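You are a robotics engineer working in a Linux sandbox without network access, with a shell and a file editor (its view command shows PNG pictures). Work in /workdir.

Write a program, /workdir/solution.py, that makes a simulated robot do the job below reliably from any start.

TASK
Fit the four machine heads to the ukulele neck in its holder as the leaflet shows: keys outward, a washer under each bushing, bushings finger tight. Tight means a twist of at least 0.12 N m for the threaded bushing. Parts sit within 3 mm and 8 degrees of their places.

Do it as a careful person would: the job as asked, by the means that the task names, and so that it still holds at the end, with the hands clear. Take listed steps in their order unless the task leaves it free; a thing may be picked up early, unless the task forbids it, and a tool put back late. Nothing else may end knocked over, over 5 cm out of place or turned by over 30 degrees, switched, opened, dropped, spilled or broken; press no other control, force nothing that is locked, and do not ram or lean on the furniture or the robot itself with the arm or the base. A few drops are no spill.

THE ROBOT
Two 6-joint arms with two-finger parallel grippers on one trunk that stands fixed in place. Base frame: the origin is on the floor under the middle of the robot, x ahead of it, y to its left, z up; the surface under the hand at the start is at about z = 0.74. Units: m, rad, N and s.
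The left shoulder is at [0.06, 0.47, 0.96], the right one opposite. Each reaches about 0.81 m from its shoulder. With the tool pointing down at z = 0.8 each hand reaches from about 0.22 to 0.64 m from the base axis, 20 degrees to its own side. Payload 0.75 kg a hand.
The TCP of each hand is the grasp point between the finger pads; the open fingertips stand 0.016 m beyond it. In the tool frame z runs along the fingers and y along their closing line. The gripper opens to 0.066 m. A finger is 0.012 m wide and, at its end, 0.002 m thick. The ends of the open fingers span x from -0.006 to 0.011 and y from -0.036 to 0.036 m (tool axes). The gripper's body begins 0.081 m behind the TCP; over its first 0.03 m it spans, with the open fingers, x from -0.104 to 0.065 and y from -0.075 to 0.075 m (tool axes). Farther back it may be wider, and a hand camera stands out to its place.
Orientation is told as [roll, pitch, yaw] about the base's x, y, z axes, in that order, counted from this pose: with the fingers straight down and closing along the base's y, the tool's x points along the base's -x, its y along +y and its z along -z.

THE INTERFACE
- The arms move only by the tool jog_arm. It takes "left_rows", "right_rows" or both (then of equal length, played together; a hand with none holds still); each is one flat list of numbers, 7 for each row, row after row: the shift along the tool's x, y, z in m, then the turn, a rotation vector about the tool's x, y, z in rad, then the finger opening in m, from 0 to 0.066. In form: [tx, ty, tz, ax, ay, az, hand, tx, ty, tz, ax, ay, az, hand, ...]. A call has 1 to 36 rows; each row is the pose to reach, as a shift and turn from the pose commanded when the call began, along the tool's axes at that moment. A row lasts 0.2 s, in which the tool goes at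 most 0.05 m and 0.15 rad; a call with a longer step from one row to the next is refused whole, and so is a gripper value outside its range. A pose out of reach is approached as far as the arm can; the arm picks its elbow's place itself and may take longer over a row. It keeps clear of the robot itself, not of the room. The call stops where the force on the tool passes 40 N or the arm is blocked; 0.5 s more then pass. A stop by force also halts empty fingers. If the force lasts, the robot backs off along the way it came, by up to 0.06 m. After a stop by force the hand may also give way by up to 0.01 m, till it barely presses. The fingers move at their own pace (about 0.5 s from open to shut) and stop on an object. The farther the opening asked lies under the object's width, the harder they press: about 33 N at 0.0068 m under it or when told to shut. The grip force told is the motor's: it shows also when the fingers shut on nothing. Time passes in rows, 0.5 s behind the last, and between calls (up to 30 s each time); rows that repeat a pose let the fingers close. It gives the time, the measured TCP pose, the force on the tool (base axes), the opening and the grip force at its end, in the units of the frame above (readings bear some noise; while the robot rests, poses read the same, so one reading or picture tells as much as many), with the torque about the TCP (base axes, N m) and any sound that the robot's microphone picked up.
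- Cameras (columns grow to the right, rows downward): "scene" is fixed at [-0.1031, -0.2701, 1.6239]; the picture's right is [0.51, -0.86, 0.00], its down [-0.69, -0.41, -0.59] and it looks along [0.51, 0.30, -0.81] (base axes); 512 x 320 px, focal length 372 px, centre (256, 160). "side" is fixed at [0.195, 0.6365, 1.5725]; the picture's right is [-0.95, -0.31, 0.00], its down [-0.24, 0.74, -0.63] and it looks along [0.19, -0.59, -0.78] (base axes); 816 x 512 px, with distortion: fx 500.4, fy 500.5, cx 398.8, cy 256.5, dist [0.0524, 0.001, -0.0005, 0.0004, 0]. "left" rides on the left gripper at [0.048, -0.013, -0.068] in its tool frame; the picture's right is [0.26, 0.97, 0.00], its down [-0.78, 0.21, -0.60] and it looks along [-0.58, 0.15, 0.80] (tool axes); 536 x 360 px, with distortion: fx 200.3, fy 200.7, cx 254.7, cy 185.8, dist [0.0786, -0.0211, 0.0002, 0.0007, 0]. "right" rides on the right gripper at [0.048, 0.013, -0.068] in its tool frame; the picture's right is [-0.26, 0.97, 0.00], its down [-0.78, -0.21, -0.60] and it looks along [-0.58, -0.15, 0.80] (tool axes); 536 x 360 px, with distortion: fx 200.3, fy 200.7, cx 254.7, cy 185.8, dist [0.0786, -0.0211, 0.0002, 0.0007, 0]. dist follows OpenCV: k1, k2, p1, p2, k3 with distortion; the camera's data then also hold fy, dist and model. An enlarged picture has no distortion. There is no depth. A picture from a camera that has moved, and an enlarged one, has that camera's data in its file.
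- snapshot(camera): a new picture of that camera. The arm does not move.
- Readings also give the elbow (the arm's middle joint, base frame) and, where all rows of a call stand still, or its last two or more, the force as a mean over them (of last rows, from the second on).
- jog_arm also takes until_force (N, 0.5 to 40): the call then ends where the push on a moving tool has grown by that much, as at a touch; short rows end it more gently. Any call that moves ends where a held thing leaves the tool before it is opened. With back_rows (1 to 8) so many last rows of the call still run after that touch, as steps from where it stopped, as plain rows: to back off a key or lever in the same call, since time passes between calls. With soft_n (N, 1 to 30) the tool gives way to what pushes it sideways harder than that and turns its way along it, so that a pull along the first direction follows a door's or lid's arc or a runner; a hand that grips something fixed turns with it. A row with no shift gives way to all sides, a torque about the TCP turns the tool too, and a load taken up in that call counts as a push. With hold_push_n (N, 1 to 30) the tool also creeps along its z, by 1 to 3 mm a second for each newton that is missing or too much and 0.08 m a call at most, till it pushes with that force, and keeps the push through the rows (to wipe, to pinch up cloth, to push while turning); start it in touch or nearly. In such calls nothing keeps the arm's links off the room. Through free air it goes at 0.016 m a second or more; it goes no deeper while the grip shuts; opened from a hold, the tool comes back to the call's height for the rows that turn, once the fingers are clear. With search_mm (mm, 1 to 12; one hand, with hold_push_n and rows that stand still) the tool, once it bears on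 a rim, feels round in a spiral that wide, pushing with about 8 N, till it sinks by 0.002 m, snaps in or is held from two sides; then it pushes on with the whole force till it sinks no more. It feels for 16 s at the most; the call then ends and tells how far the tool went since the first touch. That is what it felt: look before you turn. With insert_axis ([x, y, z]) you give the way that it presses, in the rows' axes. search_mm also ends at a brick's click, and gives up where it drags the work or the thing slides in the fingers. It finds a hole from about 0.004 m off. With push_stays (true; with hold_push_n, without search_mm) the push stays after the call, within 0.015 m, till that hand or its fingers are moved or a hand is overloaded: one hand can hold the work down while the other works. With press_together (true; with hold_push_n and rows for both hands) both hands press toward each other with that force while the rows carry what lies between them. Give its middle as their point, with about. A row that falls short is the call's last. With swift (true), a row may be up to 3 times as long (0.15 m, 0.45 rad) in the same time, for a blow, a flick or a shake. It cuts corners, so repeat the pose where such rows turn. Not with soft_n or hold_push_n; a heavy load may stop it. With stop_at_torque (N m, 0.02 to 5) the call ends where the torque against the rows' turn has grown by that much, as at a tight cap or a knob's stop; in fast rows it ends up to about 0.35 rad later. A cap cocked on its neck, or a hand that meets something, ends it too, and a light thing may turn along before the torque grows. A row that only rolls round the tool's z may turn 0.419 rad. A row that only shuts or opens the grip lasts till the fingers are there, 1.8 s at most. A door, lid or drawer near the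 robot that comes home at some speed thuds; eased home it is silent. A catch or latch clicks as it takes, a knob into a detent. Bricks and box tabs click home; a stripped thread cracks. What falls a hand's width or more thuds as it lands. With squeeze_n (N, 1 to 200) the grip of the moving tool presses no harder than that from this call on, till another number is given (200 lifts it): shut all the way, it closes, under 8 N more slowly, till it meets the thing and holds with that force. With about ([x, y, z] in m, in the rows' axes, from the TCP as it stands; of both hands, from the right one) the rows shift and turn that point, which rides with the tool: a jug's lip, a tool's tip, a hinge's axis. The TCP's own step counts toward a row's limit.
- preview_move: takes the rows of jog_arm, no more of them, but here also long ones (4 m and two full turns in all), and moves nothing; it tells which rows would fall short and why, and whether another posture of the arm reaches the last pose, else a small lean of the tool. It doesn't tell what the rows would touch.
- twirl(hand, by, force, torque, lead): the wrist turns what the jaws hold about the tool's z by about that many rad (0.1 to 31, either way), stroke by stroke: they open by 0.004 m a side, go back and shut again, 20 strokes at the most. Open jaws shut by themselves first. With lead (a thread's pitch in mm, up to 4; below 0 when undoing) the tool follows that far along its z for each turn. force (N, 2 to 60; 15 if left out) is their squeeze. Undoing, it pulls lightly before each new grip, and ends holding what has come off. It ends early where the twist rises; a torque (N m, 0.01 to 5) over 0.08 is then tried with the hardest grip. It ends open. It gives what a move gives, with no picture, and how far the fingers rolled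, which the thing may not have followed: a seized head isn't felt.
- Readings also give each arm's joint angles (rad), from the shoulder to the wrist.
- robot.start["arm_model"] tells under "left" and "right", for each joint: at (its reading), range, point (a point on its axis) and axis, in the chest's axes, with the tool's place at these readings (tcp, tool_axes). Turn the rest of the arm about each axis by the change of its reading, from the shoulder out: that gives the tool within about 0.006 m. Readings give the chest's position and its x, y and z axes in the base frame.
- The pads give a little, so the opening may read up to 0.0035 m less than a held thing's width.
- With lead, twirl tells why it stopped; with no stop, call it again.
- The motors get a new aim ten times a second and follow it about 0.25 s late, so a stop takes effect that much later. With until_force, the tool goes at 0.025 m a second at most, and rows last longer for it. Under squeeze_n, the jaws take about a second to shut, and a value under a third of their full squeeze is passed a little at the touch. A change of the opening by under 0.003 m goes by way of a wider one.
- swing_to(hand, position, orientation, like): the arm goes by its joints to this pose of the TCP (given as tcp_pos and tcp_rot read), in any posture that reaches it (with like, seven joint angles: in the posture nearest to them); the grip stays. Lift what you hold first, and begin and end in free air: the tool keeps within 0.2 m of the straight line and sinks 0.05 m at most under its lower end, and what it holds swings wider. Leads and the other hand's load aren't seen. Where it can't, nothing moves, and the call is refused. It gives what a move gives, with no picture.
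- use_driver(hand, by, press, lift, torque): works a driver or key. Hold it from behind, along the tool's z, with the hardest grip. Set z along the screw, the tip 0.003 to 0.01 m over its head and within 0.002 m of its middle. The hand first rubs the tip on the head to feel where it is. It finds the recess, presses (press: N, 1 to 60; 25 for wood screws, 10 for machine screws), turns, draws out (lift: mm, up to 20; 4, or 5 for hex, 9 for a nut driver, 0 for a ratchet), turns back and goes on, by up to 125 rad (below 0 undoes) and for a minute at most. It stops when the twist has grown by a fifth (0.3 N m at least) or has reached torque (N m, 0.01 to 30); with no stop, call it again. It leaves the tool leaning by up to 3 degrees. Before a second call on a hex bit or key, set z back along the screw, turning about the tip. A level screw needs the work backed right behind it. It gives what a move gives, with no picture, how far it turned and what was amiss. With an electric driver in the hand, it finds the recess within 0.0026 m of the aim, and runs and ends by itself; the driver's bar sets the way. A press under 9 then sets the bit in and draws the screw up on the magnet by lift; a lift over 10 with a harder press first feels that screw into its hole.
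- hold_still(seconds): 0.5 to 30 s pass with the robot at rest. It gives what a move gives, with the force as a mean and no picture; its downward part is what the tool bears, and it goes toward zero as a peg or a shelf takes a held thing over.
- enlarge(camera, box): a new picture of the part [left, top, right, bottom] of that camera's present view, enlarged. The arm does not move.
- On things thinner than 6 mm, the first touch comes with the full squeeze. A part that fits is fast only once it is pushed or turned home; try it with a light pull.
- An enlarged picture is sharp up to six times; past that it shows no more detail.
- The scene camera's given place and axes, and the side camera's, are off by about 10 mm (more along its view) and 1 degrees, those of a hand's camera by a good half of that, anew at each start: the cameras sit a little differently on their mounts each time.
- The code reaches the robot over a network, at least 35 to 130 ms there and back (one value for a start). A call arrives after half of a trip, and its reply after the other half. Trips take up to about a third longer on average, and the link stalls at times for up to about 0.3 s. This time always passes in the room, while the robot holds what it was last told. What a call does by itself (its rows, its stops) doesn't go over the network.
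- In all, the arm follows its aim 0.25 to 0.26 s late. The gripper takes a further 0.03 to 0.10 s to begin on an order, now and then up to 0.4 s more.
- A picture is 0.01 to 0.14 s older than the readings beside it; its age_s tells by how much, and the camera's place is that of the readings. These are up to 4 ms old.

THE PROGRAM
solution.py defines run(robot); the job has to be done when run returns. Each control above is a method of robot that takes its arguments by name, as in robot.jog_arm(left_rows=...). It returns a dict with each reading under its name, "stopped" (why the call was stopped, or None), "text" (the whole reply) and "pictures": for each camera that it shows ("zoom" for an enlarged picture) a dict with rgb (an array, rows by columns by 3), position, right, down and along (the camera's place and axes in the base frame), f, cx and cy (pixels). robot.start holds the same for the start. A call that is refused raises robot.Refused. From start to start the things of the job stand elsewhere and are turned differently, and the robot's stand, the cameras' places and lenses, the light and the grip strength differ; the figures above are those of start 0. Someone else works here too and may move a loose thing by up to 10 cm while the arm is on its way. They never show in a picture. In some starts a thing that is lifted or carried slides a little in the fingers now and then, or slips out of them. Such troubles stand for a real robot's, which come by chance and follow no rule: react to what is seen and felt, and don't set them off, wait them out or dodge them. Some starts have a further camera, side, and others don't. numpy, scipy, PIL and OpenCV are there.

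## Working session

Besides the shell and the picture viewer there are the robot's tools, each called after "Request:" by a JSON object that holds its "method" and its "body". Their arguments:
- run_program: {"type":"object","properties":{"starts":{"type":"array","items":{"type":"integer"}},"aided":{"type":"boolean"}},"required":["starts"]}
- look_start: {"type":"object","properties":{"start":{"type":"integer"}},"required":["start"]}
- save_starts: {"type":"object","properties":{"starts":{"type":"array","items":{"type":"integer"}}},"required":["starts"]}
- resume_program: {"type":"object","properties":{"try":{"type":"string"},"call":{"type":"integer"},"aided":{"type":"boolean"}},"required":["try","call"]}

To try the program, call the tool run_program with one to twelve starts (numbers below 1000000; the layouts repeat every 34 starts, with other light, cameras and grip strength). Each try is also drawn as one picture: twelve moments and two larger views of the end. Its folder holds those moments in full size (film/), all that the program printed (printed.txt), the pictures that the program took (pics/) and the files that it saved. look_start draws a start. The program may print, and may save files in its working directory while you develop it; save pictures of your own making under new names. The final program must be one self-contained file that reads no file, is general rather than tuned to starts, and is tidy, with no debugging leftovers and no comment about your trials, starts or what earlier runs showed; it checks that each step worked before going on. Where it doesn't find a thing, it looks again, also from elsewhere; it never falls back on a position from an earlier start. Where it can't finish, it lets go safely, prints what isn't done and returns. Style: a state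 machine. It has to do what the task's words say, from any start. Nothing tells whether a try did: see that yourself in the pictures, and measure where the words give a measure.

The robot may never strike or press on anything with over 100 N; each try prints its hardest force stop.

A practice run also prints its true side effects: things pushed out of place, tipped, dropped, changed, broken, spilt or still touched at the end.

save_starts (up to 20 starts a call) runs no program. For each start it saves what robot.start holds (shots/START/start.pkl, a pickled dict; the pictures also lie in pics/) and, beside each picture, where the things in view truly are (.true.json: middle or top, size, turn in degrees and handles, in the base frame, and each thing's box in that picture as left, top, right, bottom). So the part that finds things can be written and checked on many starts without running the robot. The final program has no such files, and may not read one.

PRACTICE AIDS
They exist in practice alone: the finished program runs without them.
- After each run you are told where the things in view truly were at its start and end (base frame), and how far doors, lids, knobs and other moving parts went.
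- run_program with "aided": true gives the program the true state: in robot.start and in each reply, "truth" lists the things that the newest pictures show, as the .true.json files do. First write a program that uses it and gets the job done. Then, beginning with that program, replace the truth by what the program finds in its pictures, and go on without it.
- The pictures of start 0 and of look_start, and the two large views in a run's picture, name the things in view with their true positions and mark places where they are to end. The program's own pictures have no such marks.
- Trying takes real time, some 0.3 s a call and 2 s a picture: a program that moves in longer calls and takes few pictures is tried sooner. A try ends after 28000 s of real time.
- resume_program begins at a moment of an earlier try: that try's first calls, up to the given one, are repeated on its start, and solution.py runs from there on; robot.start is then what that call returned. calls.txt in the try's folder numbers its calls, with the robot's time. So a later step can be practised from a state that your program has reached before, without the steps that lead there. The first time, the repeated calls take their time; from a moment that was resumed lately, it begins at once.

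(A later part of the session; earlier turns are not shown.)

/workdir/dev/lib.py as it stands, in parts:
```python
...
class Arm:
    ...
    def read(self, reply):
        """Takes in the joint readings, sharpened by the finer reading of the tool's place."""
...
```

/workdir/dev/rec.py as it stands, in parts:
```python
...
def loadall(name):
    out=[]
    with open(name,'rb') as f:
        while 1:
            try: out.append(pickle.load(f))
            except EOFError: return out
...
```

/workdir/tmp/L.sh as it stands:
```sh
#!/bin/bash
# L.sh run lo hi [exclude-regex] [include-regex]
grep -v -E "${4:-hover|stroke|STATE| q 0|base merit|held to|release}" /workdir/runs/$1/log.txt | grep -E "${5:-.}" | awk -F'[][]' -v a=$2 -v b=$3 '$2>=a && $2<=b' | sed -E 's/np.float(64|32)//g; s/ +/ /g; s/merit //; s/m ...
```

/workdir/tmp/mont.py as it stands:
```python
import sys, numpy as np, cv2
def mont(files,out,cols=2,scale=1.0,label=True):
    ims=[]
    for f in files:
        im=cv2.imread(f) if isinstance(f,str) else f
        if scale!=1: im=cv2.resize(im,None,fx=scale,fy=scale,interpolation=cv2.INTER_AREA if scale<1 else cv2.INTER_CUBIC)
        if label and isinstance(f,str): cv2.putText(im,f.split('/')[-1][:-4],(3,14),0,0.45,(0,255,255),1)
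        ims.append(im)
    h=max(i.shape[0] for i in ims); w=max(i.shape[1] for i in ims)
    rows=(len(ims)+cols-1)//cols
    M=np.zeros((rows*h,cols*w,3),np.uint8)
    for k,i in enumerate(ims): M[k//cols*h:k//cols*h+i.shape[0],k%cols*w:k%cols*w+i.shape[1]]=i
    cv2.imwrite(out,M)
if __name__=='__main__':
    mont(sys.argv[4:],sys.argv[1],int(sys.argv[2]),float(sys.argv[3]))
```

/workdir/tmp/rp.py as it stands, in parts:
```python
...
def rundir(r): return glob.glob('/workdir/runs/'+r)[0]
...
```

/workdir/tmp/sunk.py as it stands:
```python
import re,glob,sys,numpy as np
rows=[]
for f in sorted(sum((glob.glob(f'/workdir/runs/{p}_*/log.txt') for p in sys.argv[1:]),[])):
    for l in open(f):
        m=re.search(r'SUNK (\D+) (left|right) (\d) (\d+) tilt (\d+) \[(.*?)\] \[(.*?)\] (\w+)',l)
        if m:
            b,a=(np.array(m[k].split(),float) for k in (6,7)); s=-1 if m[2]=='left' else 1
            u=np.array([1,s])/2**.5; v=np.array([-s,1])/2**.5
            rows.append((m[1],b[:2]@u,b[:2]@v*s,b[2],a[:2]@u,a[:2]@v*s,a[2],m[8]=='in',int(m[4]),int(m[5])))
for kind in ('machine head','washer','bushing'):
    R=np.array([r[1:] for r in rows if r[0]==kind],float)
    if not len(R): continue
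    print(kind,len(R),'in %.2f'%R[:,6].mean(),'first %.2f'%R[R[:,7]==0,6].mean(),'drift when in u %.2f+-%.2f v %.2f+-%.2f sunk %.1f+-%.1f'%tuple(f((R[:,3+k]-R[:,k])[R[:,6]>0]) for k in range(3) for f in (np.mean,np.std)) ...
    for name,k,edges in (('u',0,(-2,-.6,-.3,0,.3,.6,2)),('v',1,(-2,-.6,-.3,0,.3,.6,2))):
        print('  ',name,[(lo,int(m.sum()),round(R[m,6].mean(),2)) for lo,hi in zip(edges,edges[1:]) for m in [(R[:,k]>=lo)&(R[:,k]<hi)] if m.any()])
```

Request:
{"method": "run_program", "body": {"starts": [141,114,119,121,118,117,109,102,111,112,110,120]}}

```text
start 141: the program ran to its end; ended at 2969 s after 1432 calls; force stops 0; side effects: none; picture: runs/036_start141/film.png
truly, at the start (base frame, m): machine head middle [0.535, -0.098, 0.765], turned 104.0 degrees; machine head middle [0.615, -0.158, 0.765], turned 104.0 degrees; machine head middle [0.57, -0.268, 0.765], turned 161.0 degrees; machine head middle [0.692, -0.273, 0.765], turned -133.0 degrees; bass ukulele neck middle [0.393, 0.143, 0.754], turned -92.0 degrees; washer middle [0.365, -0.133, 0.759], turned -90.0 degrees; washer middle [0.365, -0.178, 0.759], turned -90.0 degrees; washer middle [0.365, -0.223, 0.759], turned -90.0 degrees; washer middle [0.365, -0.268, 0.759], turned -90.0 degrees; threaded bushing middle [0.512, -0.16, 0.747], turned -171.0 degrees; threaded bushing middle [0.625, -0.217, 0.747], turned -72.0 degrees; threaded bushing middle [0.678, -0.144, 0.747], turned -168.0 degrees; threaded bushing middle [0.298, -0.22, 0.747], turned -52.0 degrees; washer board middle [0.39, -0.2, 0.749], turned -90.0 degrees
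truly, at the end (base frame, m): machine head middle [0.595, 0.047, 0.783], turned -92.0 degrees; machine head middle [0.515, -0.007, 0.783], turned 89.0 degrees; machine head middle [0.595, -0.007, 0.783], turned -90.0 degrees; machine head middle [0.515, 0.047, 0.783], turned 88.0 degrees; bass ukulele neck middle [0.555, 0.175, 0.788], turned -90.0 degrees; washer middle [0.532, -0.007, 0.789], turned 113.0 degrees; washer middle [0.532, 0.047, 0.789], turned -14.0 degrees; washer middle [0.578, 0.047, 0.789], turned 85.0 degrees; washer middle [0.578, -0.007, 0.789], turned 72.0 degrees; threaded bushing middle [0.578, -0.007, 0.789], turned -166.0 degrees; threaded bushing middle [0.532, -0.007, 0.789], turned -71.0 degrees; threaded bushing middle [0.532, 0.047, 0.789], turned -176.0 degrees; threaded bushing middle [0.578, 0.047, 0.789], turned -31.0 degrees; control knob middle [0.38, 0.5, 0.758], turned -90.0 degrees; switch tip middle [0.38, 0.57, 0.759], turned -90.0 degrees; control knob middle [0.45, 0.5, 0.758], turned -90.0 degrees
Place: the neck isn't seen over the holder.
Place: the neck catches on the posts.
Place: the neck catches on the posts.
Place: the washer doesn't sit right.
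Done: all parts are fitted and the bushings are tight.

start 114: the program ran to its end; ended at 2229 s after 1341 calls; force stops 0; side effects: none; picture: runs/036_start114/film.png
truly, at the start (base frame, m): machine head middle [0.451, -0.11, 0.765], turned 2.0 degrees; machine head middle [0.618, -0.002, 0.765], turned 69.0 degrees; machine head middle [0.484, -0.012, 0.765], turned -164.0 degrees; machine head middle [0.531, -0.08, 0.765], turned 99.0 degrees; bass ukulele neck middle [0.306, 0.3, 0.754], turned -90.0 degrees; washer middle [0.315, -0.033, 0.759], turned -90.0 degrees; washer middle [0.315, -0.078, 0.759], turned -90.0 degrees; washer middle [0.315, -0.123, 0.759], turned -90.0 degrees; washer middle [0.315, -0.168, 0.759], turned -90.0 degrees; threaded bushing middle [0.26, -0.141, 0.747], turned -137.0 degrees; threaded bushing middle [0.274, 0.046, 0.747], turned -18.0 degrees; threaded bushing middle [0.363, -0.205, 0.747], turned -106.0 degrees; threaded bushing middle [0.408, 0.072, 0.747], turned 93.0 degrees; washer board middle [0.34, -0.1, 0.749], turned -90.0 degrees
truly, at the end (base frame, m): machine head middle [0.465, 0.093, 0.783], turned 88.0 degrees; machine head middle [0.545, 0.092, 0.783], turned -92.0 degrees; machine head middle [0.545, 0.146, 0.783], turned -92.0 degrees; machine head middle [0.465, 0.148, 0.783], turned 88.0 degrees; bass ukulele neck middle [0.505, 0.275, 0.788], turned -90.0 degrees; washer middle [0.528, 0.093, 0.789], turned -104.0 degrees; washer middle [0.528, 0.147, 0.789], turned 177.0 degrees; washer middle [0.482, 0.093, 0.789], turned -106.0 degrees; washer middle [0.482, 0.147, 0.789], turned -111.0 degrees; threaded bushing middle [0.482, 0.093, 0.789], turned -92.0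 degrees; threaded bushing middle [0.528, 0.093, 0.789], turned -37.0 degrees; threaded bushing middle [0.482, 0.147, 0.789], turned 175.0 degrees; threaded bushing middle [0.528, 0.147, 0.789], turned 31.0 degrees; control knob middle [0.33, 0.6, 0.758], turned -90.0 degrees; control knob middle [0.4, 0.6, 0.758], turned -90.0 degrees; knob board middle [0.365, 0.635, 0.748], turned -90.0 degrees
Done: all parts are fitted and the bushings are tight.

start 119: the program ran to its end; ended at 2488 s after 1440 calls; force stops 0; side effects: none; picture: runs/036_start119/film.png
truly, at the start (base frame, m): machine head middle [0.445, -0.21, 0.765], turned -2.0 degrees; machine head middle [0.561, -0.1, 0.765], turned 154.0 degrees; machine head middle [0.468, -0.101, 0.765], turned -104.0 degrees; machine head middle [0.631, -0.214, 0.765], turned 38.0 degrees; bass ukulele neck middle [0.313, 0.212, 0.754], turned -87.0 degrees; washer middle [0.332, -0.086, 0.759], turned -91.0 degrees; washer middle [0.331, -0.131, 0.759], turned -91.0 degrees; washer middle [0.33, -0.175, 0.759], turned -91.0 degrees; washer middle [0.329, -0.22, 0.759], turned -91.0 degrees; threaded bushing middle [0.424, 0.27, 0.747], turned 140.0 degrees; threaded bushing middle [0.27, -0.171, 0.747], turned 15.0 degrees; threaded bushing middle [0.614, 0.018, 0.747], turned 139.0 degrees; threaded bushing middle [0.551, -0.236, 0.747], turned -148.0 degrees; washer board middle [0.356, -0.154, 0.749], turned -91.0 degrees; leaflet middle [0.748, 0.151, 0.873], turned -87.0 degrees
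truly, at the end (base frame, m): machine head middle [0.545, 0.096, 0.783], turned -92.0 degrees; machine head middle [0.465, 0.098, 0.783], turned 88.0 degrees; machine head middle [0.545, 0.042, 0.783], turned -92.0 degrees; machine head middle [0.465, 0.043, 0.783], turned 89.0 degrees; bass ukulele neck middle [0.505, 0.225, 0.788], turned -90.0 degrees; washer middle [0.528, 0.043, 0.789], turned -123.0 degrees; washer middle [0.482, 0.043, 0.789], turned 156.0 degrees; washer middle [0.482, 0.097, 0.789], turned 137.0 degrees; washer middle [0.528, 0.097, 0.789], turned 176.0 degrees; threaded bushing middle [0.528, 0.043, 0.789], turned -148.0 degrees; threaded bushing middle [0.528, 0.097, 0.789], turned -30.0 degrees; threaded bushing middle [0.482, 0.043, 0.789], turned 82.0 degrees; threaded bushing middle [0.482, 0.097, 0.789], turned 179.0 degrees; control knob middle [0.33, 0.55, 0.758], turned -90.0 degrees; control knob middle [0.4, 0.55, 0.758], turned -90.0 degrees; knob board middle [0.365, 0.585, 0.748], turned -90.0 degrees
Pick: the washer doesn't lie as it seemed to.
Pick: the washer doesn't lie as it seemed to.
Pick: the bushing doesn't lie as it seemed to.
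Tighten: the bushing doesn't go down.
Done: all parts are fitted and the bushings are tight.

start 121: the program ran to its end; ended at 2450 s after 1378 calls; force stops 0; side effects: none; picture: runs/036_start121/film.png
truly, at the start (base frame, m): machine head middle [0.583, -0.198, 0.765], turned -77.0 degrees; machine head middle [0.42, -0.089, 0.765], turned 107.0 degrees; machine head middle [0.507, -0.125, 0.765], turned -100.0 degrees; machine head middle [0.436, -0.223, 0.765], turned 107.0 degrees; bass ukulele neck middle [0.321, 0.203, 0.754], turned -94.0 degrees; washer middle [0.28, -0.101, 0.759], turned -89.0 degrees; washer middle [0.281, -0.146, 0.759], turned -89.0 degrees; washer middle [0.282, -0.191, 0.759], turned -89.0 degrees; washer middle [0.283, -0.236, 0.759], turned -89.0 degrees; threaded bushing middle [0.609, -0.15, 0.747], turned 79.0 degrees; threaded bushing middle [0.603, -0.029, 0.747], turned -59.0 degrees; threaded bushing middle [0.622, 0.028, 0.747], turned -152.0 degrees; threaded bushing middle [0.406, -0.035, 0.747], turned 168.0 degrees; washer board middle [0.306, -0.168, 0.749], turned -89.0 degrees; leaflet middle [0.769, 0.08, 0.873], turned -90.0 degrees
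truly, at the end (base frame, m): machine head middle [0.545, 0.042, 0.783], turned -92.0 degrees; machine head middle [0.465, 0.044, 0.783], turned 88.0 degrees; machine head middle [0.545, 0.097, 0.783], turned -91.0 degrees; machine head middle [0.465, 0.098, 0.783], turned 88.0 degrees; bass ukulele neck middle [0.505, 0.225, 0.788], turned -90.0 degrees; washer middle [0.528, 0.043, 0.789], turned -127.0 degrees; washer middle [0.482, 0.043, 0.789], turned 141.0 degrees; washer middle [0.482, 0.097, 0.789], turned -79.0 degrees; washer middle [0.528, 0.097, 0.789], turned -84.0 degrees; threaded bushing middle [0.528, 0.097, 0.789], turned 149.0 degrees; threaded bushing middle [0.482, 0.097, 0.789], turned -63.0 degrees; threaded bushing middle [0.528, 0.043, 0.789], turned -90.0 degrees; threaded bushing middle [0.482, 0.043, 0.789], turned 138.0 degrees; control knob middle [0.33, 0.55, 0.758], turned -90.0 degrees; control knob middle [0.4, 0.55, 0.758], turned -90.0 degrees; switch tip middle [0.33, 0.62, 0.759], turned -90.0 degrees
Place: the neck isn't seen over the holder.
Pick: the bushing is no longer there.
Done: all parts are fitted and the bushings are tight.

start 118: the program ran to its end; ended at 2313 s after 1219 calls; force stops 0; side effects: none; picture: runs/036_start118/film.png
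truly, at the start (base frame, m): machine head middle [0.49, -0.242, 0.765], turned 25.0 degrees; machine head middle [0.507, -0.155, 0.765], turned -176.0 degrees; machine head middle [0.442, -0.32, 0.765], turned 130.0 degrees; machine head middle [0.7, -0.191, 0.765], turned 33.0 degrees; bass ukulele neck middle [0.347, 0.102, 0.754], turned -88.0 degrees; washer middle [0.315, -0.183, 0.759], turned -90.0 degrees; washer middle [0.315, -0.228, 0.759], turned -90.0 degrees; washer middle [0.315, -0.273, 0.759], turned -90.0 degrees; washer middle [0.315, -0.318, 0.759], turned -90.0 degrees; threaded bushing middle [0.253, -0.099, 0.747], turned 15.0 degrees; threaded bushing middle [0.742, -0.261, 0.747], turned 165.0 degrees; threaded bushing middle [0.508, -0.334, 0.747], turned 42.0 degrees; threaded bushing middle [0.432, -0.162, 0.747], turned 114.0 degrees; washer board middle [0.34, -0.25, 0.749], turned -90.0 degrees
truly, at the end (base frame, m): machine head middle [0.465, -0.003, 0.783], turned 88.0 degrees; machine head middle [0.545, -0.058, 0.783], turned -92.0 degrees; machine head middle [0.465, -0.056, 0.783], turned 88.0 degrees; machine head middle [0.545, -0.004, 0.783], turned -91.0 degrees; bass ukulele neck middle [0.505, 0.125, 0.788], turned -90.0 degrees; washer middle [0.528, -0.003, 0.789], turned -75.0 degrees; washer middle [0.528, -0.057, 0.789], turned -52.0 degrees; washer middle [0.482, -0.003, 0.789], turned -29.0 degrees; washer middle [0.482, -0.057, 0.789], turned -31.0 degrees; threaded bushing middle [0.528, -0.003, 0.789], turned 64.0 degrees; threaded bushing middle [0.528, -0.057, 0.789], turned -134.0 degrees; threaded bushing middle [0.482, -0.003, 0.789], turned 46.0 degrees; threaded bushing middle [0.482, -0.057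, 0.789], turned 107.0 degrees; control knob middle [0.33, 0.45, 0.758], turned -90.0 degrees; switch tip middle [0.33, 0.52, 0.759], turned -90.0 degrees; control knob middle [0.4, 0.45, 0.758], turned -90.0 degrees
Done: all parts are fitted and the bushings are tight.

start 117: the program ran to its end; ended at 714 s after 484 calls; force stops 0; side effects: none; picture: runs/036_start117/film.png
truly, at the start (base frame, m): machine head middle [0.496, -0.059, 0.765], turned 126.0 degrees; machine head middle [0.617, -0.064, 0.765], turned -58.0 degrees; machine head middle [0.462, -0.164, 0.765], turned -64.0 degrees; machine head middle [0.595, -0.147, 0.765], turned 112.0 degrees; bass ukulele neck middle [0.347, 0.258, 0.754], turned -87.0 degrees; washer middle [0.315, -0.083, 0.759], turned -90.0 degrees; washer middle [0.315, -0.128, 0.759], turned -90.0 degrees; washer middle [0.315, -0.173, 0.759], turned -90.0 degrees; washer middle [0.315, -0.218, 0.759], turned -90.0 degrees; threaded bushing middle [0.545, -0.231, 0.747], turned -118.0 degrees; threaded bushing middle [0.423, -0.058, 0.747], turned -137.0 degrees; threaded bushing middle [0.471, -0.253, 0.747], turned -77.0 degrees; threaded bushing middle [0.425, -0.213, 0.747], turned 115.0 degrees; washer board middle [0.34, -0.15, 0.749], turned -90.0 degrees
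truly, at the end (base frame, m): machine head middle [0.427, -0.023, 0.755], turned -93.0 degrees; machine head middle [0.545, 0.043, 0.783], turned -90.0 degrees; machine head middle [0.534, 0.067, 0.782], turned -90.0 degrees; machine head middle [0.313, -0.092, 0.775], turned 104.0 degrees; bass ukulele neck middle [0.394, 0.024, 0.777], turned -110.0 degrees; washer middle [0.352, -0.155, 0.782], turned -141.0 degrees; washer middle [0.313, -0.141, 0.782], turned -52.0 degrees; washer middle [0.329, -0.087, 0.781], turned -143.0 degrees; washer middle [0.368, -0.1, 0.781], turned -136.0 degrees; threaded bushing middle [0.545, -0.231, 0.747], turned -118.0 degrees; threaded bushing middle [0.421, -0.06, 0.747], turned -131.0 degrees; threaded bushing middle [0.471, -0.253, 0.747], turned -77.0 degrees; threaded bushing middle [0.425, -0.213, 0.747], turned 115.0 degrees; control knob middle [0.33, 0.55, 0.758], turned -90.0 degrees; control knob middle [0.4, 0.55, 0.758], turned -90.0 degrees; knob board middle [0.365, 0.585, 0.748], turned -90.0 degrees
Place: something holds the left hand back.
Place: the washer's place isn't seen.
Place: the washer's place isn't seen.
Place: the washer has turned in the fingers.
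Place: the washer has turned in the fingers.
Place: the washer has turned in the fingers.
Place: the washer has turned in the fingers.
Not done - washer: 1 not fitted; bushing: 4 not fitted.

start 109: the program ran to its end; ended at 2731 s after 1565 calls; force stops 0; side effects: none; picture: runs/036_start109/film.png
truly, at the start (base frame, m): machine head middle [0.438, -0.044, 0.765], turned -106.0 degrees; machine head middle [0.616, -0.132, 0.765], turned 129.0 degrees; machine head middle [0.393, 0.011, 0.765], turned -94.0 degrees; machine head middle [0.477, -0.139, 0.765], turned -64.0 degrees; bass ukulele neck middle [0.285, 0.326, 0.754], turned -93.0 degrees; washer middle [0.24, -0.033, 0.759], turned -82.0 degrees; washer middle [0.246, -0.078, 0.759], turned -82.0 degrees; washer middle [0.252, -0.122, 0.759], turned -82.0 degrees; washer middle [0.259, -0.167, 0.759], turned -82.0 degrees; threaded bushing middle [0.364, 0.19, 0.747], turned 7.0 degrees; threaded bushing middle [0.304, 0.038, 0.747], turned -93.0 degrees; threaded bushing middle [0.495, 0.005, 0.747], turned 174.0 degrees; threaded bushing middle [0.414, -0.097, 0.747], turned -65.0 degrees; washer board middle [0.274, -0.096, 0.749], turned -82.0 degrees
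truly, at the end (base frame, m): machine head middle [0.415, 0.148, 0.783], turned 88.0 degrees; machine head middle [0.495, 0.146, 0.783], turned -92.0 degrees; machine head middle [0.495, 0.092, 0.783], turned -91.0 degrees; machine head middle [0.415, 0.094, 0.783], turned 88.0 degrees; bass ukulele neck middle [0.455, 0.275, 0.788], turned -90.0 degrees; washer middle [0.478, 0.093, 0.789], turned 58.0 degrees; washer middle [0.432, 0.093, 0.789], turned 61.0 degrees; washer middle [0.432, 0.147, 0.789], turned 34.0 degrees; washer middle [0.478, 0.147, 0.789], turned 81.0 degrees; threaded bushing middle [0.478, 0.147, 0.789], turned -32.0 degrees; threaded bushing middle [0.432, 0.093, 0.789], turned 28.0 degrees; threaded bushing middle [0.432, 0.147, 0.789], turned 116.0 degrees; threaded bushing middle [0.478, 0.093, 0.789], turned -93.0 degrees; control knob middle [0.28, 0.6, 0.758], turned -90.0 degrees; control knob middle [0.35, 0.6, 0.758], turned -90.0 degrees; knob board middle [0.315, 0.635, 0.748], turned -90.0 degrees
Survey: the washer board wasn't found.
Survey: the washer board wasn't found.
Survey: the washer board wasn't found.
Pick: stopped in row 4 (left hand): the held thing left the tool; the commanded pose is now the measured one.
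Place: the washer isn't seen in the fingers.
Survey: the washer board wasn't found.
Done: all parts are fitted and the bushings are tight.

start 102: the program ran to its end; ended at 2845 s after 1645 calls; force stops 0; side effects: none; picture: runs/036_start102/film.png
truly, at the start (base frame, m): machine head middle [0.552, -0.104, 0.765], turned -102.0 degrees; machine head middle [0.383, 0.256, 0.765], turned 158.0 degrees; machine head middle [0.485, -0.185, 0.765], turned -84.0 degrees; machine head middle [0.467, -0.115, 0.765], turned -118.0 degrees; bass ukulele neck middle [0.294, 0.169, 0.754], turned -89.0 degrees; washer middle [0.265, -0.133, 0.759], turned -90.0 degrees; washer middle [0.265, -0.178, 0.759], turned -90.0 degrees; washer middle [0.265, -0.223, 0.759], turned -90.0 degrees; washer middle [0.265, -0.268, 0.759], turned -90.0 degrees; threaded bushing middle [0.534, -0.233, 0.747], turned 40.0 degrees; threaded bushing middle [0.553, -0.181, 0.747], turned 40.0 degrees; threaded bushing middle [0.208, -0.115, 0.747], turned -159.0 degrees; threaded bushing middle [0.382, -0.086, 0.747], turned -115.0 degrees; washer board middle [0.29, -0.2, 0.749], turned -90.0 degrees
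truly, at the end (base frame, m): machine head middle [0.495, 0.046, 0.783], turned -92.0 degrees; machine head middle [0.415, -0.007, 0.783], turned 88.0 degrees; machine head middle [0.495, -0.008, 0.783], turned -92.0 degrees; machine head middle [0.415, 0.047, 0.783], turned 88.0 degrees; bass ukulele neck middle [0.455, 0.175, 0.788], turned -90.0 degrees; washer middle [0.478, -0.007, 0.789], turned 159.0 degrees; washer middle [0.478, 0.047, 0.789], turned 121.0 degrees; washer middle [0.432, -0.007, 0.789], turned 138.0 degrees; washer middle [0.432, 0.047, 0.789], turned 175.0 degrees; threaded bushing middle [0.478, -0.007, 0.789], turned -61.0 degrees; threaded bushing middle [0.432, -0.007, 0.789], turned 53.0 degrees; threaded bushing middle [0.432, 0.047, 0.789], turned 57.0 degrees; threaded bushing middle [0.478, 0.047, 0.789], turned -105.0 degrees; control knob middle [0.28, 0.5, 0.758], turned -90.0 degrees; control knob middle [0.35, 0.5, 0.758], turned -90.0 degrees; knob board middle [0.315, 0.535, 0.748], turned -90.0 degrees
Pick: the machine head is no longer there.
Place: the machine head doesn't go in.
Pick: the machine head isn't seen in the fingers.
Done: all parts are fitted and the bushings are tight.

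start 111: the program ran to its end; ended at 2410 s after 1368 calls; force stops 0; side effects: none; picture: runs/036_start111/film.png
truly, at the start (base frame, m): machine head middle [0.266, 0.068, 0.765], turned 180.0 degrees; machine head middle [0.462, -0.051, 0.765], turned 126.0 degrees; machine head middle [0.681, -0.184, 0.765], turned -112.0 degrees; machine head middle [0.581, -0.196, 0.765], turned 48.0 degrees; bass ukulele neck middle [0.34, 0.213, 0.754], turned -90.0 degrees; washer middle [0.324, -0.092, 0.759], turned -87.0 degrees; washer middle [0.326, -0.137, 0.759], turned -87.0 degrees; washer middle [0.329, -0.181, 0.759], turned -87.0 degrees; washer middle [0.331, -0.226, 0.759], turned -87.0 degrees; threaded bushing middle [0.483, -0.159, 0.747], turned 179.0 degrees; threaded bushing middle [0.423, 0.184, 0.747], turned -112.0 degrees; threaded bushing middle [0.275, -0.147, 0.747], turned 81.0 degrees; threaded bushing middle [0.41, 0.074, 0.747], turned -70.0 degrees; washer board middle [0.352, -0.158, 0.749], turned -87.0 degrees; leaflet middle [0.726, 0.143, 0.873], turned -92.0 degrees
truly, at the end (base frame, m): machine head middle [0.545, 0.043, 0.783], turned -92.0 degrees; machine head middle [0.465, 0.043, 0.783], turned 88.0 degrees; machine head middle [0.465, 0.098, 0.783], turned 88.0 degrees; machine head middle [0.545, 0.096, 0.783], turned -92.0 degrees; bass ukulele neck middle [0.505, 0.225, 0.788], turned -90.0 degrees; washer middle [0.528, 0.043, 0.789], turned -123.0 degrees; washer middle [0.482, 0.043, 0.789], turned -30.0 degrees; washer middle [0.482, 0.097, 0.789], turned -121.0 degrees; washer middle [0.528, 0.097, 0.789], turned -115.0 degrees; threaded bushing middle [0.482, 0.097, 0.789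], turned -35.0 degrees; threaded bushing middle [0.528, 0.043, 0.789], turned -89.0 degrees; threaded bushing middle [0.528, 0.097, 0.789], turned 160.0 degrees; threaded bushing middle [0.482, 0.043, 0.789], turned -166.0 degrees; control knob middle [0.33, 0.55, 0.758], turned -90.0 degrees; control knob middle [0.4, 0.55, 0.758], turned -90.0 degrees; knob board middle [0.365, 0.585, 0.748], turned -90.0 degrees
Pick: the washer doesn't lie as it seemed to.
Done: all parts are fitted and the bushings are tight.

start 112: the program ran to its end; ended at 2409 s after 1319 calls; force stops 0; side effects: none; picture: runs/036_start112/film.png
truly, at the start (base frame, m): machine head middle [0.412, -0.132, 0.765], turned 84.0 degrees; machine head middle [0.585, -0.235, 0.765], turned 88.0 degrees; machine head middle [0.419, -0.221, 0.765], turned -87.0 degrees; machine head middle [0.565, -0.086, 0.765], turned -16.0 degrees; bass ukulele neck middle [0.245, 0.16, 0.754], turned -88.0 degrees; washer middle [0.282, -0.143, 0.759], turned -90.0 degrees; washer middle [0.281, -0.188, 0.759], turned -90.0 degrees; washer middle [0.281, -0.233, 0.759], turned -90.0 degrees; washer middle [0.281, -0.278, 0.759], turned -90.0 degrees; threaded bushing middle [0.499, -0.105, 0.747], turned -144.0 degrees; threaded bushing middle [0.209, -0.128, 0.747], turned 55.0 degrees; threaded bushing middle [0.617, -0.148, 0.747], turned 115.0 degrees; threaded bushing middle [0.507, -0.164, 0.747], turned 92.0 degrees; washer board middle [0.306, -0.211, 0.749], turned -90.0 degrees
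truly, at the end (base frame, m): machine head middle [0.415, -0.007, 0.783], turned 89.0 degrees; machine head middle [0.415, 0.047, 0.783], turned 89.0 degrees; machine head middle [0.495, -0.007, 0.783], turned -91.0 degrees; machine head middle [0.495, 0.046, 0.783], turned -91.0 degrees; bass ukulele neck middle [0.455, 0.175, 0.788], turned -90.0 degrees; washer middle [0.478, -0.007, 0.789], turned -96.0 degrees; washer middle [0.478, 0.047, 0.789], turned 145.0 degrees; washer middle [0.432, -0.007, 0.789], turned -79.0 degrees; washer middle [0.432, 0.047, 0.789], turned 155.0 degrees; threaded bushing middle [0.478, -0.007, 0.789], turned 178.0 degrees; threaded bushing middle [0.432, -0.007, 0.789], turned 8.0 degrees; threaded bushing middle [0.432, 0.047, 0.789], turned 119.0 degrees; threaded bushing middle [0.478, 0.047, 0.789], turned 60.0 degrees; control knob middle [0.28, 0.5, 0.758], turned -90.0 degrees; control knob middle [0.35, 0.5, 0.758], turned -90.0 degrees; switch tip middle [0.28, 0.57, 0.759], turned -90.0 degrees
Pick: the bushing is no longer there.
Done: all parts are fitted and the bushings are tight.

start 110: the program ran to its end; ended at 2478 s after 1479 calls; force stops 0; side effects: none; picture: runs/036_start110/film.png
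truly, at the start (base frame, m): machine head middle [0.443, -0.037, 0.765], turned -131.0 degrees; machine head middle [0.628, -0.05, 0.765], turned -19.0 degrees; machine head middle [0.495, -0.131, 0.765], turned -56.0 degrees; machine head middle [0.512, -0.195, 0.765], turned 93.0 degrees; bass ukulele neck middle [0.33, 0.229, 0.754], turned -95.0 degrees; washer middle [0.31, -0.106, 0.759], turned -89.0 degrees; washer middle [0.311, -0.151, 0.759], turned -89.0 degrees; washer middle [0.311, -0.196, 0.759], turned -89.0 degrees; washer middle [0.312, -0.241, 0.759], turned -89.0 degrees; threaded bushing middle [0.61, -0.22, 0.747], turned -61.0 degrees; threaded bushing middle [0.564, -0.053, 0.747], turned -11.0 degrees; threaded bushing middle [0.528, -0.037, 0.747], turned 81.0 degrees; threaded bushing middle [0.423, -0.211, 0.747], turned 5.0 degrees; washer board middle [0.336, -0.173, 0.749], turned -89.0 degrees; leaflet middle [0.78, 0.092, 0.873], turned -86.0 degrees
truly, at the end (base frame, m): machine head middle [0.545, 0.042, 0.783], turned -92.0 degrees; machine head middle [0.465, 0.097, 0.783], turned 88.0 degrees; machine head middle [0.545, 0.097, 0.783], turned -91.0 degrees; machine head middle [0.465, 0.043, 0.783], turned 88.0 degrees; bass ukulele neck middle [0.505, 0.225, 0.788], turned -90.0 degrees; washer middle [0.528, 0.043, 0.789], turned -119.0 degrees; washer middle [0.482, 0.043, 0.789], turned -24.0 degrees; washer middle [0.528, 0.097, 0.789], turned -104.0 degrees; washer middle [0.482, 0.097, 0.789], turned -95.0 degrees; threaded bushing middle [0.482, 0.043, 0.789], turned -59.0 degrees; threaded bushing middle [0.482, 0.097, 0.789], turned 29.0 degrees; threaded bushing middle [0.528, 0.043, 0.789], turned 57.0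 degrees; threaded bushing middle [0.528, 0.097, 0.789], turned 29.0 degrees; control knob middle [0.33, 0.55, 0.758], turned -90.0 degrees; control knob middle [0.4, 0.55, 0.758], turned -90.0 degrees; knob board middle [0.365, 0.585, 0.748], turned -90.0 degrees
Done: all parts are fitted and the bushings are tight.

start 120: the program ran to its end; ended at 2337 s after 1372 calls; force stops 0; side effects: none; picture: runs/036_start120/film.png
truly, at the start (base frame, m): machine head middle [0.524, -0.194, 0.765], turned 118.0 degrees; machine head middle [0.615, -0.108, 0.765], turned -10.0 degrees; machine head middle [0.568, -0.006, 0.765], turned -78.0 degrees; machine head middle [0.447, -0.129, 0.765], turned 153.0 degrees; bass ukulele neck middle [0.331, 0.296, 0.754], turned -82.0 degrees; washer middle [0.296, -0.028, 0.759], turned -80.0 degrees; washer middle [0.304, -0.072, 0.759], turned -80.0 degrees; washer middle [0.312, -0.117, 0.759], turned -80.0 degrees; washer middle [0.319, -0.161, 0.759], turned -80.0 degrees; threaded bushing middle [0.45, -0.02, 0.747], turned -108.0 degrees; threaded bushing middle [0.566, -0.059, 0.747], turned 118.0 degrees; threaded bushing middle [0.461, -0.06, 0.747], turned 144.0 degrees; threaded bushing middle [0.261, 0.041, 0.747], turned -83.0 degrees; washer board middle [0.333, -0.09, 0.749], turned -80.0 degrees
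truly, at the end (base frame, m): machine head middle [0.465, 0.093, 0.783], turned 89.0 degrees; machine head middle [0.465, 0.148, 0.783], turned 88.0 degrees; machine head middle [0.545, 0.092, 0.783], turned -92.0 degrees; machine head middle [0.545, 0.146, 0.783], turned -92.0 degrees; bass ukulele neck middle [0.505, 0.275, 0.788], turned -90.0 degrees; washer middle [0.528, 0.093, 0.789], turned -105.0 degrees; washer middle [0.528, 0.147, 0.789], turned -92.0 degrees; washer middle [0.482, 0.147, 0.789], turned -133.0 degrees; washer middle [0.482, 0.093, 0.789], turned -81.0 degrees; threaded bushing middle [0.528, 0.147, 0.789], turned -94.0 degrees; threaded bushing middle [0.482, 0.147, 0.789], turned -155.0 degrees; threaded bushing middle [0.482, 0.093, 0.789], turned 48.0 degrees; threaded bushing middle [0.528, 0.093, 0.789], turned 26.0 degrees; control knob middle [0.33, 0.6, 0.758], turned -90.0 degrees; control knob middle [0.4, 0.6, 0.758], turned -90.0 degrees; knob board middle [0.365, 0.635, 0.748], turned -90.0 degrees
Pick: the washer doesn't lie as it seemed to.
Pick: the bushing is no longer there.
Done: all parts are fitted and the bushings are tight.
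```

View /workdir/runs/036_start117/film.png

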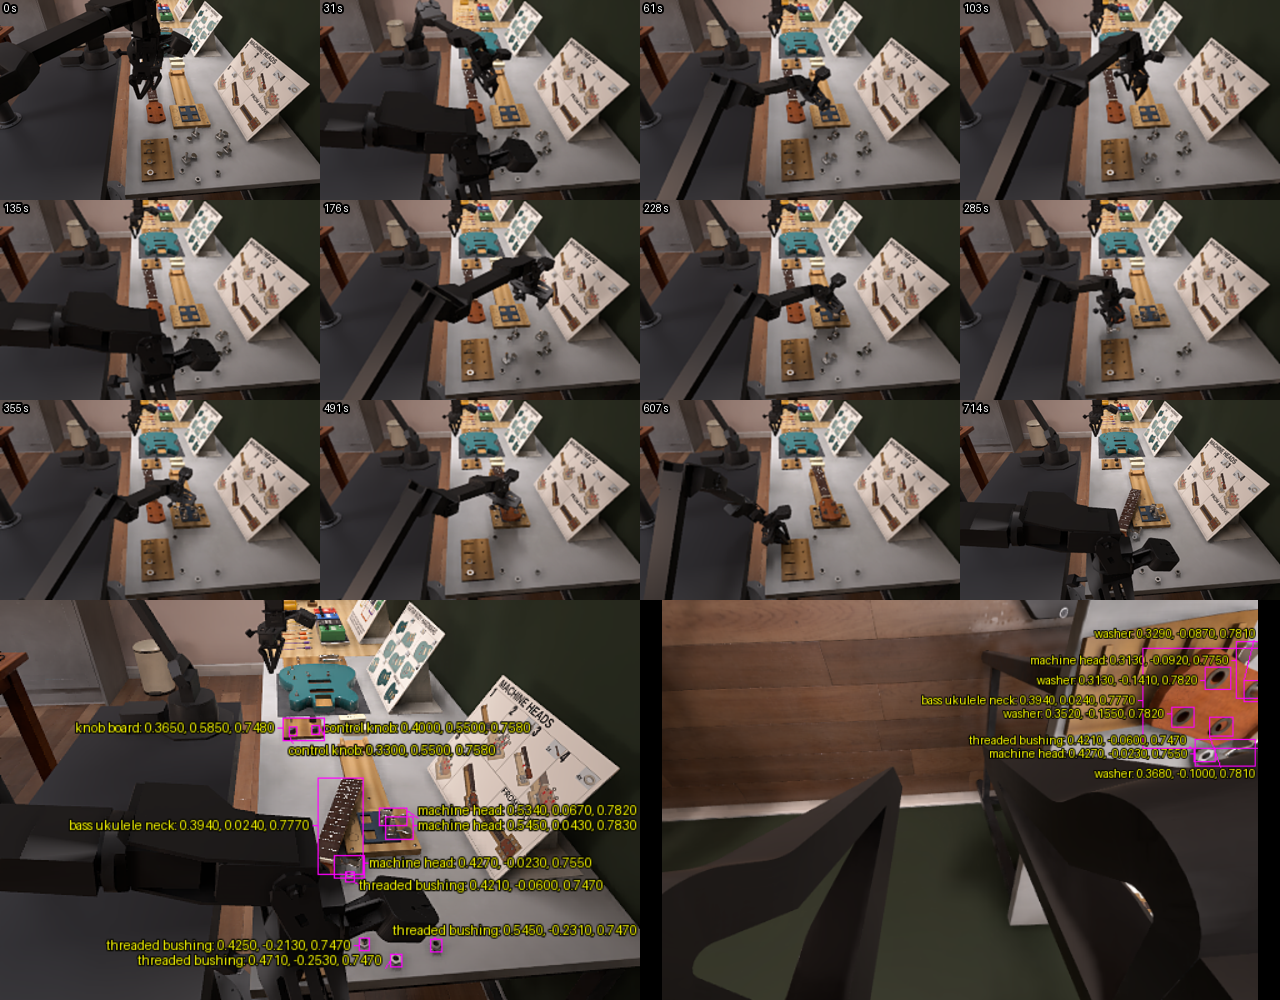

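```bash
cd /workdir; grep -E "PLAN|SETBACK|SECOND|stopped|SOUND" runs/036_start117/log.txt | grep -v "held to" | cut -c1-150; ls runs/036_start117 | head -5
```

```text
[95] PLAN machine head right post 0 cost 6.7 from [619.44 -73.14 764.61] lean 0 tilt 40 to [532.42  35.71 757.54] lean 0
[125] PLAN machine head right post 1 cost 3.5 from [498.93 -66.59 764.33] lean 0 tilt 30 to [486.43  36.53 757.54] lean 0
[144] PLAN machine head right post None cost 5.5 from [ 462.52 -169.77  765.07] lean 0 tilt 0 to [323.11 -16.89 739.54] lean 0
[161] PLAN machine head left post 2 cost 1.4 from [339.91 -16.89 764.54] lean 0 tilt 20 to [533.39  89.7  757.54] lean 0
[183] PLAN machine head right post 3 cost 6.9 from [ 595.28 -156.53  764.46] lean 0 tilt 40 to [487.39  90.52 757.54] lean 0
[228] PLAN neck left post 0 cost 0.5 from [353.65 255.24 754.43] lean 1 tilt 1 to [509.91  63.11 773.54] lean 0
[262] PLAN washer left post 0 cost 2.3 from [318.84 -86.09 758.61] lean 0 tilt 25 to [532.42  35.71 787.54] lean 0
[293] PLAN washer right post 1 cost 3.3 from [ 317.92 -131.12  758.83] lean 0 tilt 30 to [486.43  36.53 787.54] lean 0
[331] PLAN washer right post None cost 5.6 from [ 316.24 -220.91  758.58] lean 0 tilt 0 to [318.28 -85.73 757.89] lean 0
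[348] PLAN washer left post 2 cost 1.5 from [316.21 -85.59 758.25] lean 0 tilt 15 to [533.39  89.7  787.54] lean 0
[392] PLAN washer right post 3 cost 6.8 from [ 316.95 -175.97  758.91] lean 0 tilt 40 to [487.39  90.52 787.54] lean 0
[410] PLAN washer left post 3 cost 1.5 from [316.44 -85.02 758.48] lean 0 tilt 15 to [487.39  90.52 787.54] lean 0
[444] SETBACK something holds the left hand back
[451] SETBACK the washer's place isn't seen
[458] SETBACK the washer's place isn't seen
[464] SETBACK the washer has turned in the fingers
[469] SETBACK the washer has turned in the fingers
[474] SETBACK the washer has turned in the fingers
[479] SETBACK the washer has turned in the fingers
calls.txt
film
film.png
log.txt
pics
```

```bash
cd /workdir && W=150 tmp/L.sh 036_start117 416 484 "zzz" | grep -v "STATE CHOOSE" | head -90; ls runs/036_start117/ | grep -E "v4[2-7]" | tr '\n' ' '
```

```text
[416] hover [0.27 1.13 -0.92]
[417] hover [-0.21 0.34 1.31]
[418] hover [-0.05 0.19 0.93]
[419] gap 0.0198 [-0.4 0.09 -0.96] mm [0.05 -0.01 -0.49] deg
[421] inhand washer 0.82 0.0198 [0.2 -0. -0.06] mm [0.12 -0.21 -0.28] deg
[421] PLAN washer left post 3 cost 0.6 held to [487.39 90.52 787.54] lean 0
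[421] STATE PLACE time 628.0 cpu 93
[424] inhand washer 0.81 0.0198 [0.07 -0.04 -0.1] mm [-0.02 -0.12 -0.07] deg
[425] base 0.53 len 0.53 [-0.91 0.36 0.4] mm [-0.21 0.25 0.23] deg
[426] post 0.87 len 0.037 [-0.23 0.02 0.]
[427] hover [0.12 0.69 1.02]
[428] hover [-0.79 0.6 0.38]
[429] hover [-0.43 -0.22 0.53]
[430] hover [-0.45 -0.3 0.63]
[431] hover [-0.36 -0.28 0.73]
[432] hover [-0.38 -0.36 0.83]
[433] hover [-0.31 -0.34 0.93]
[434] SUNK washer left 3 0 tilt 15 [-0.31 -0.34 23.43] [-0.17 -0.13 15.64] in
[435] hover [-0.76 -1.38 -0.15]
[436] hover [-2.43 -0.76 -0.17]
[437] hover [-2.42 -0.85 -0.17]
[438] hover [-2.39 -1.1 -0.22]
[439] hover [-2.16 -1.31 -0.29]
[440] hover [-2.13 -1.34 -0.27]
[441] hover [-2.05 -1.59 -0.41]
[442] hover [-2.12 -1.79 -0.38]
[443] hover [-2. -1.89 -0.37]
[444] hover [-2.07 -2.11 -0.32]
[444] SETBACK something holds the left hand back
[444] STATE RECOVER time 649.8 cpu 94
[446] inhand washer 0.44 0.0086 [0.66 0.9 4.1] mm [-17.35 -31.04 0.23] deg
[446] PLAN washer left post 3 cost 1.8 held to [487.39 90.52 787.54] lean 0
[446] STATE PLACE time 651.8 cpu 95
[449] inhand washer 0.43 0.0086 [0.68 -2.17 -10.6] mm [-0.04 -0.21 0.09] deg
[450] base 0.20 len 0.46 [-0.46 -1.69 1.37] mm [-0.09 0.18 0.05] deg
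[451] post 0.21 len 0.019 [0.57 -0.77 0.]
[451] SETBACK the washer's place isn't seen
[451] STATE RECOVER time 659.0 cpu 96
[453] inhand washer 0.48 0.0086 [-0.06 -0.43 -2.58] mm [-0.74 -1.79 0.33] deg
[453] PLAN washer left post 3 cost 2.1 held to [487.39 90.52 787.54] lean 0
[453] STATE PLACE time 662.2 cpu 98
[456] inhand washer 0.52 0.0086 [-0. -0.04 4.38] mm [-0.81 -1.81 0.25] deg
[457] base 0.18 len 0.50 [-1.33 -0.17 1.18] mm [0.05 -0.04 0.52] deg
[458] post 0.31 len 0.008 [-0.15 0.79 -0.]
[458] SETBACK the washer's place isn't seen
[458] STATE RECOVER time 666.6 cpu 98
[460] inhand washer 0.52 0.0086 [-0.07 -0.3 0.62] mm [-0.26 -0.96 0.33] deg
[460] PLAN washer left post 3 cost 2.5 held to [487.39 90.52 787.54] lean 0
[460] STATE PLACE time 668.3 cpu 98
[464] inhand washer 0.51 0.0086 [-1.26 2.61 -0.3] mm [5.2 9.19 -0.38] deg
[464] SETBACK the washer has turned in the fingers
[464] STATE RECOVER time 678.5 cpu 98
[466] inhand washer 0.50 0.0086 [0.76 -1.27 0.72] mm [-7.21 -12.76 0.46] deg
[466] PLAN washer left post 3 cost 3.0 held to [487.39 90.52 787.54] lean 0
[466] STATE PLACE time 680.0 cpu 98
[469] inhand washer 0.49 0.0086 [-0.01 0.94 2.26] mm [5.87 10.11 -0.25] deg
[469] SETBACK the washer has turned in the fingers
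[469] STATE RECOVER time 683.2 cpu 100
[471] inhand washer 0.53 0.0086 [0.65 -2.23 -1.11] mm [-1.25 -2.44 0.22] deg
[471] PLAN washer left post 3 cost 2.1 held to [487.39 90.52 787.54] lean 0
[471] STATE PLACE time 686.3 cpu 100
[474] inhand washer 0.41 0.0086 [-0.99 0.13 3.46] mm [7.15 12.36 -0.38] deg
[474] SETBACK the washer has turned in the fingers
[474] STATE RECOVER time 689.7 cpu 102
[476] inhand washer 0.46 0.0086 [-0.38 1.06 6.43] mm [-8.83 -15.36 0.53] deg
[476] PLAN washer left post 3 cost 11.4 held to [487.39 90.52 787.54] lean 0
[476] STATE PLACE time 692.4 cpu 104
[479] inhand washer 0.47 0.0086 [-1.75 1.66 -8.66] mm [5.04 8.72 -0.32] deg
[479] SETBACK the washer has turned in the fingers
[479] STATE GIVE_UP time 697.8 cpu 106
[483] STATE FINISH time 709.1 cpu 106
[484] end; real 859 cpu 106
v421_inhand.jpg v424_inhand.jpg v425_base.jpg v426_post.jpg v446_inhand.jpg v449_inhand.jpg v450_base.jpg v451_post.jpg v453_inhand.jpg v456_inhand.jpg v457_base.jpg v458_post.jpg v460_inhand.jpg v464_inhand.jpg v466_inhand.jpg v469_inhand.jpg v471_inhand.jpg v474_inhand.jpg v476_inhand.jpg v479_inhand.jpg 
```

```bash
cd /workdir && python3 - <<'EOF'
exec(open('/workdir/tmp/rp.py').read())
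L=loadall(rundir('036_start117')+'/rec.pkl'); calls=[None]+[c for c in L[1:] if c[2] is not None]
for n in range(432,447):
    c=calls[n]
    if c[0]=='jog_arm': r=c[2]; print(n,len(c[1]['left_rows'])//7,r['left_tcp_pos'],r['left_finger_gap'],r['left_grasp_force'],r['left_force'],r.get('sound'),r['stopped'])
EOF
python3 tmp/mont.py tmp/m.png 3 0.8 runs/036_start117/v424_inhand.jpg runs/036_start117/v426_post.jpg runs/036_start117/v446_inhand.jpg; python3 tmp/sunk.py 036 | grep -v "^   "
```

```text
432 1 [0.4853, 0.1047, 0.8263] 0.0198 33.0 [-2.2, 2.6, -2.8] None None
433 1 [0.4854, 0.1047, 0.8264] 0.0198 33.7 [-1.3, 1.8, -1.0] None None
434 7 [0.4849, 0.1054, 0.8187] 0.0198 33.0 [-0.3, 0.1, 3.5] None None
435 4 [0.4843, 0.1042, 0.8067] 0.0198 33.1 [2.3, -1.9, 3.7] None None
436 1 [0.4827, 0.1047, 0.8068] 0.0112 32.5 [-1.4, 0.5, 0.1] None None
437 1 [0.4827, 0.1046, 0.8068] 0.0112 33.1 [-1.6, 1.7, 0.9] None None
438 1 [0.4827, 0.1044, 0.8067] 0.0112 32.8 [-1.4, -0.8, 2.1] None None
439 1 [0.4829, 0.1042, 0.8066] 0.0112 32.7 [-6.5, 3.4, 2.6] None None
440 1 [0.4829, 0.1042, 0.8066] 0.0112 33.6 [1.1, -3.7, 3.9] None None
441 1 [0.4829, 0.104, 0.8064] 0.0116 32.9 [0.6, -2.9, 3.3] None None
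442 1 [0.4828, 0.1038, 0.8064] 0.0116 32.7 [-4.9, 0.4, 3.0] None None
443 1 [0.4829, 0.1037, 0.8064] 0.0116 32.1 [-8.4, 3.4, 2.0] None None
444 1 [0.4828, 0.1035, 0.8064] 0.0116 33.0 [-7.2, 0.5, 1.6] None None
445 7 [0.4809, 0.1074, 0.8431] 0.0086 32.6 [0.8, 0.1, -9.6] None None
machine head 86 in 0.56 first 0.63 drift when in u -0.05+-0.77 v -0.12+-0.45 sunk -7.8+-1.1
washer 53 in 0.92 first 0.94 drift when in u -0.58+-1.00 v 0.03+-0.48 sunk -9.4+-1.8
bushing 52 in 0.85 first 0.86 drift when in u -0.27+-0.75 v -0.04+-0.34 sunk -9.3+-1.8
```

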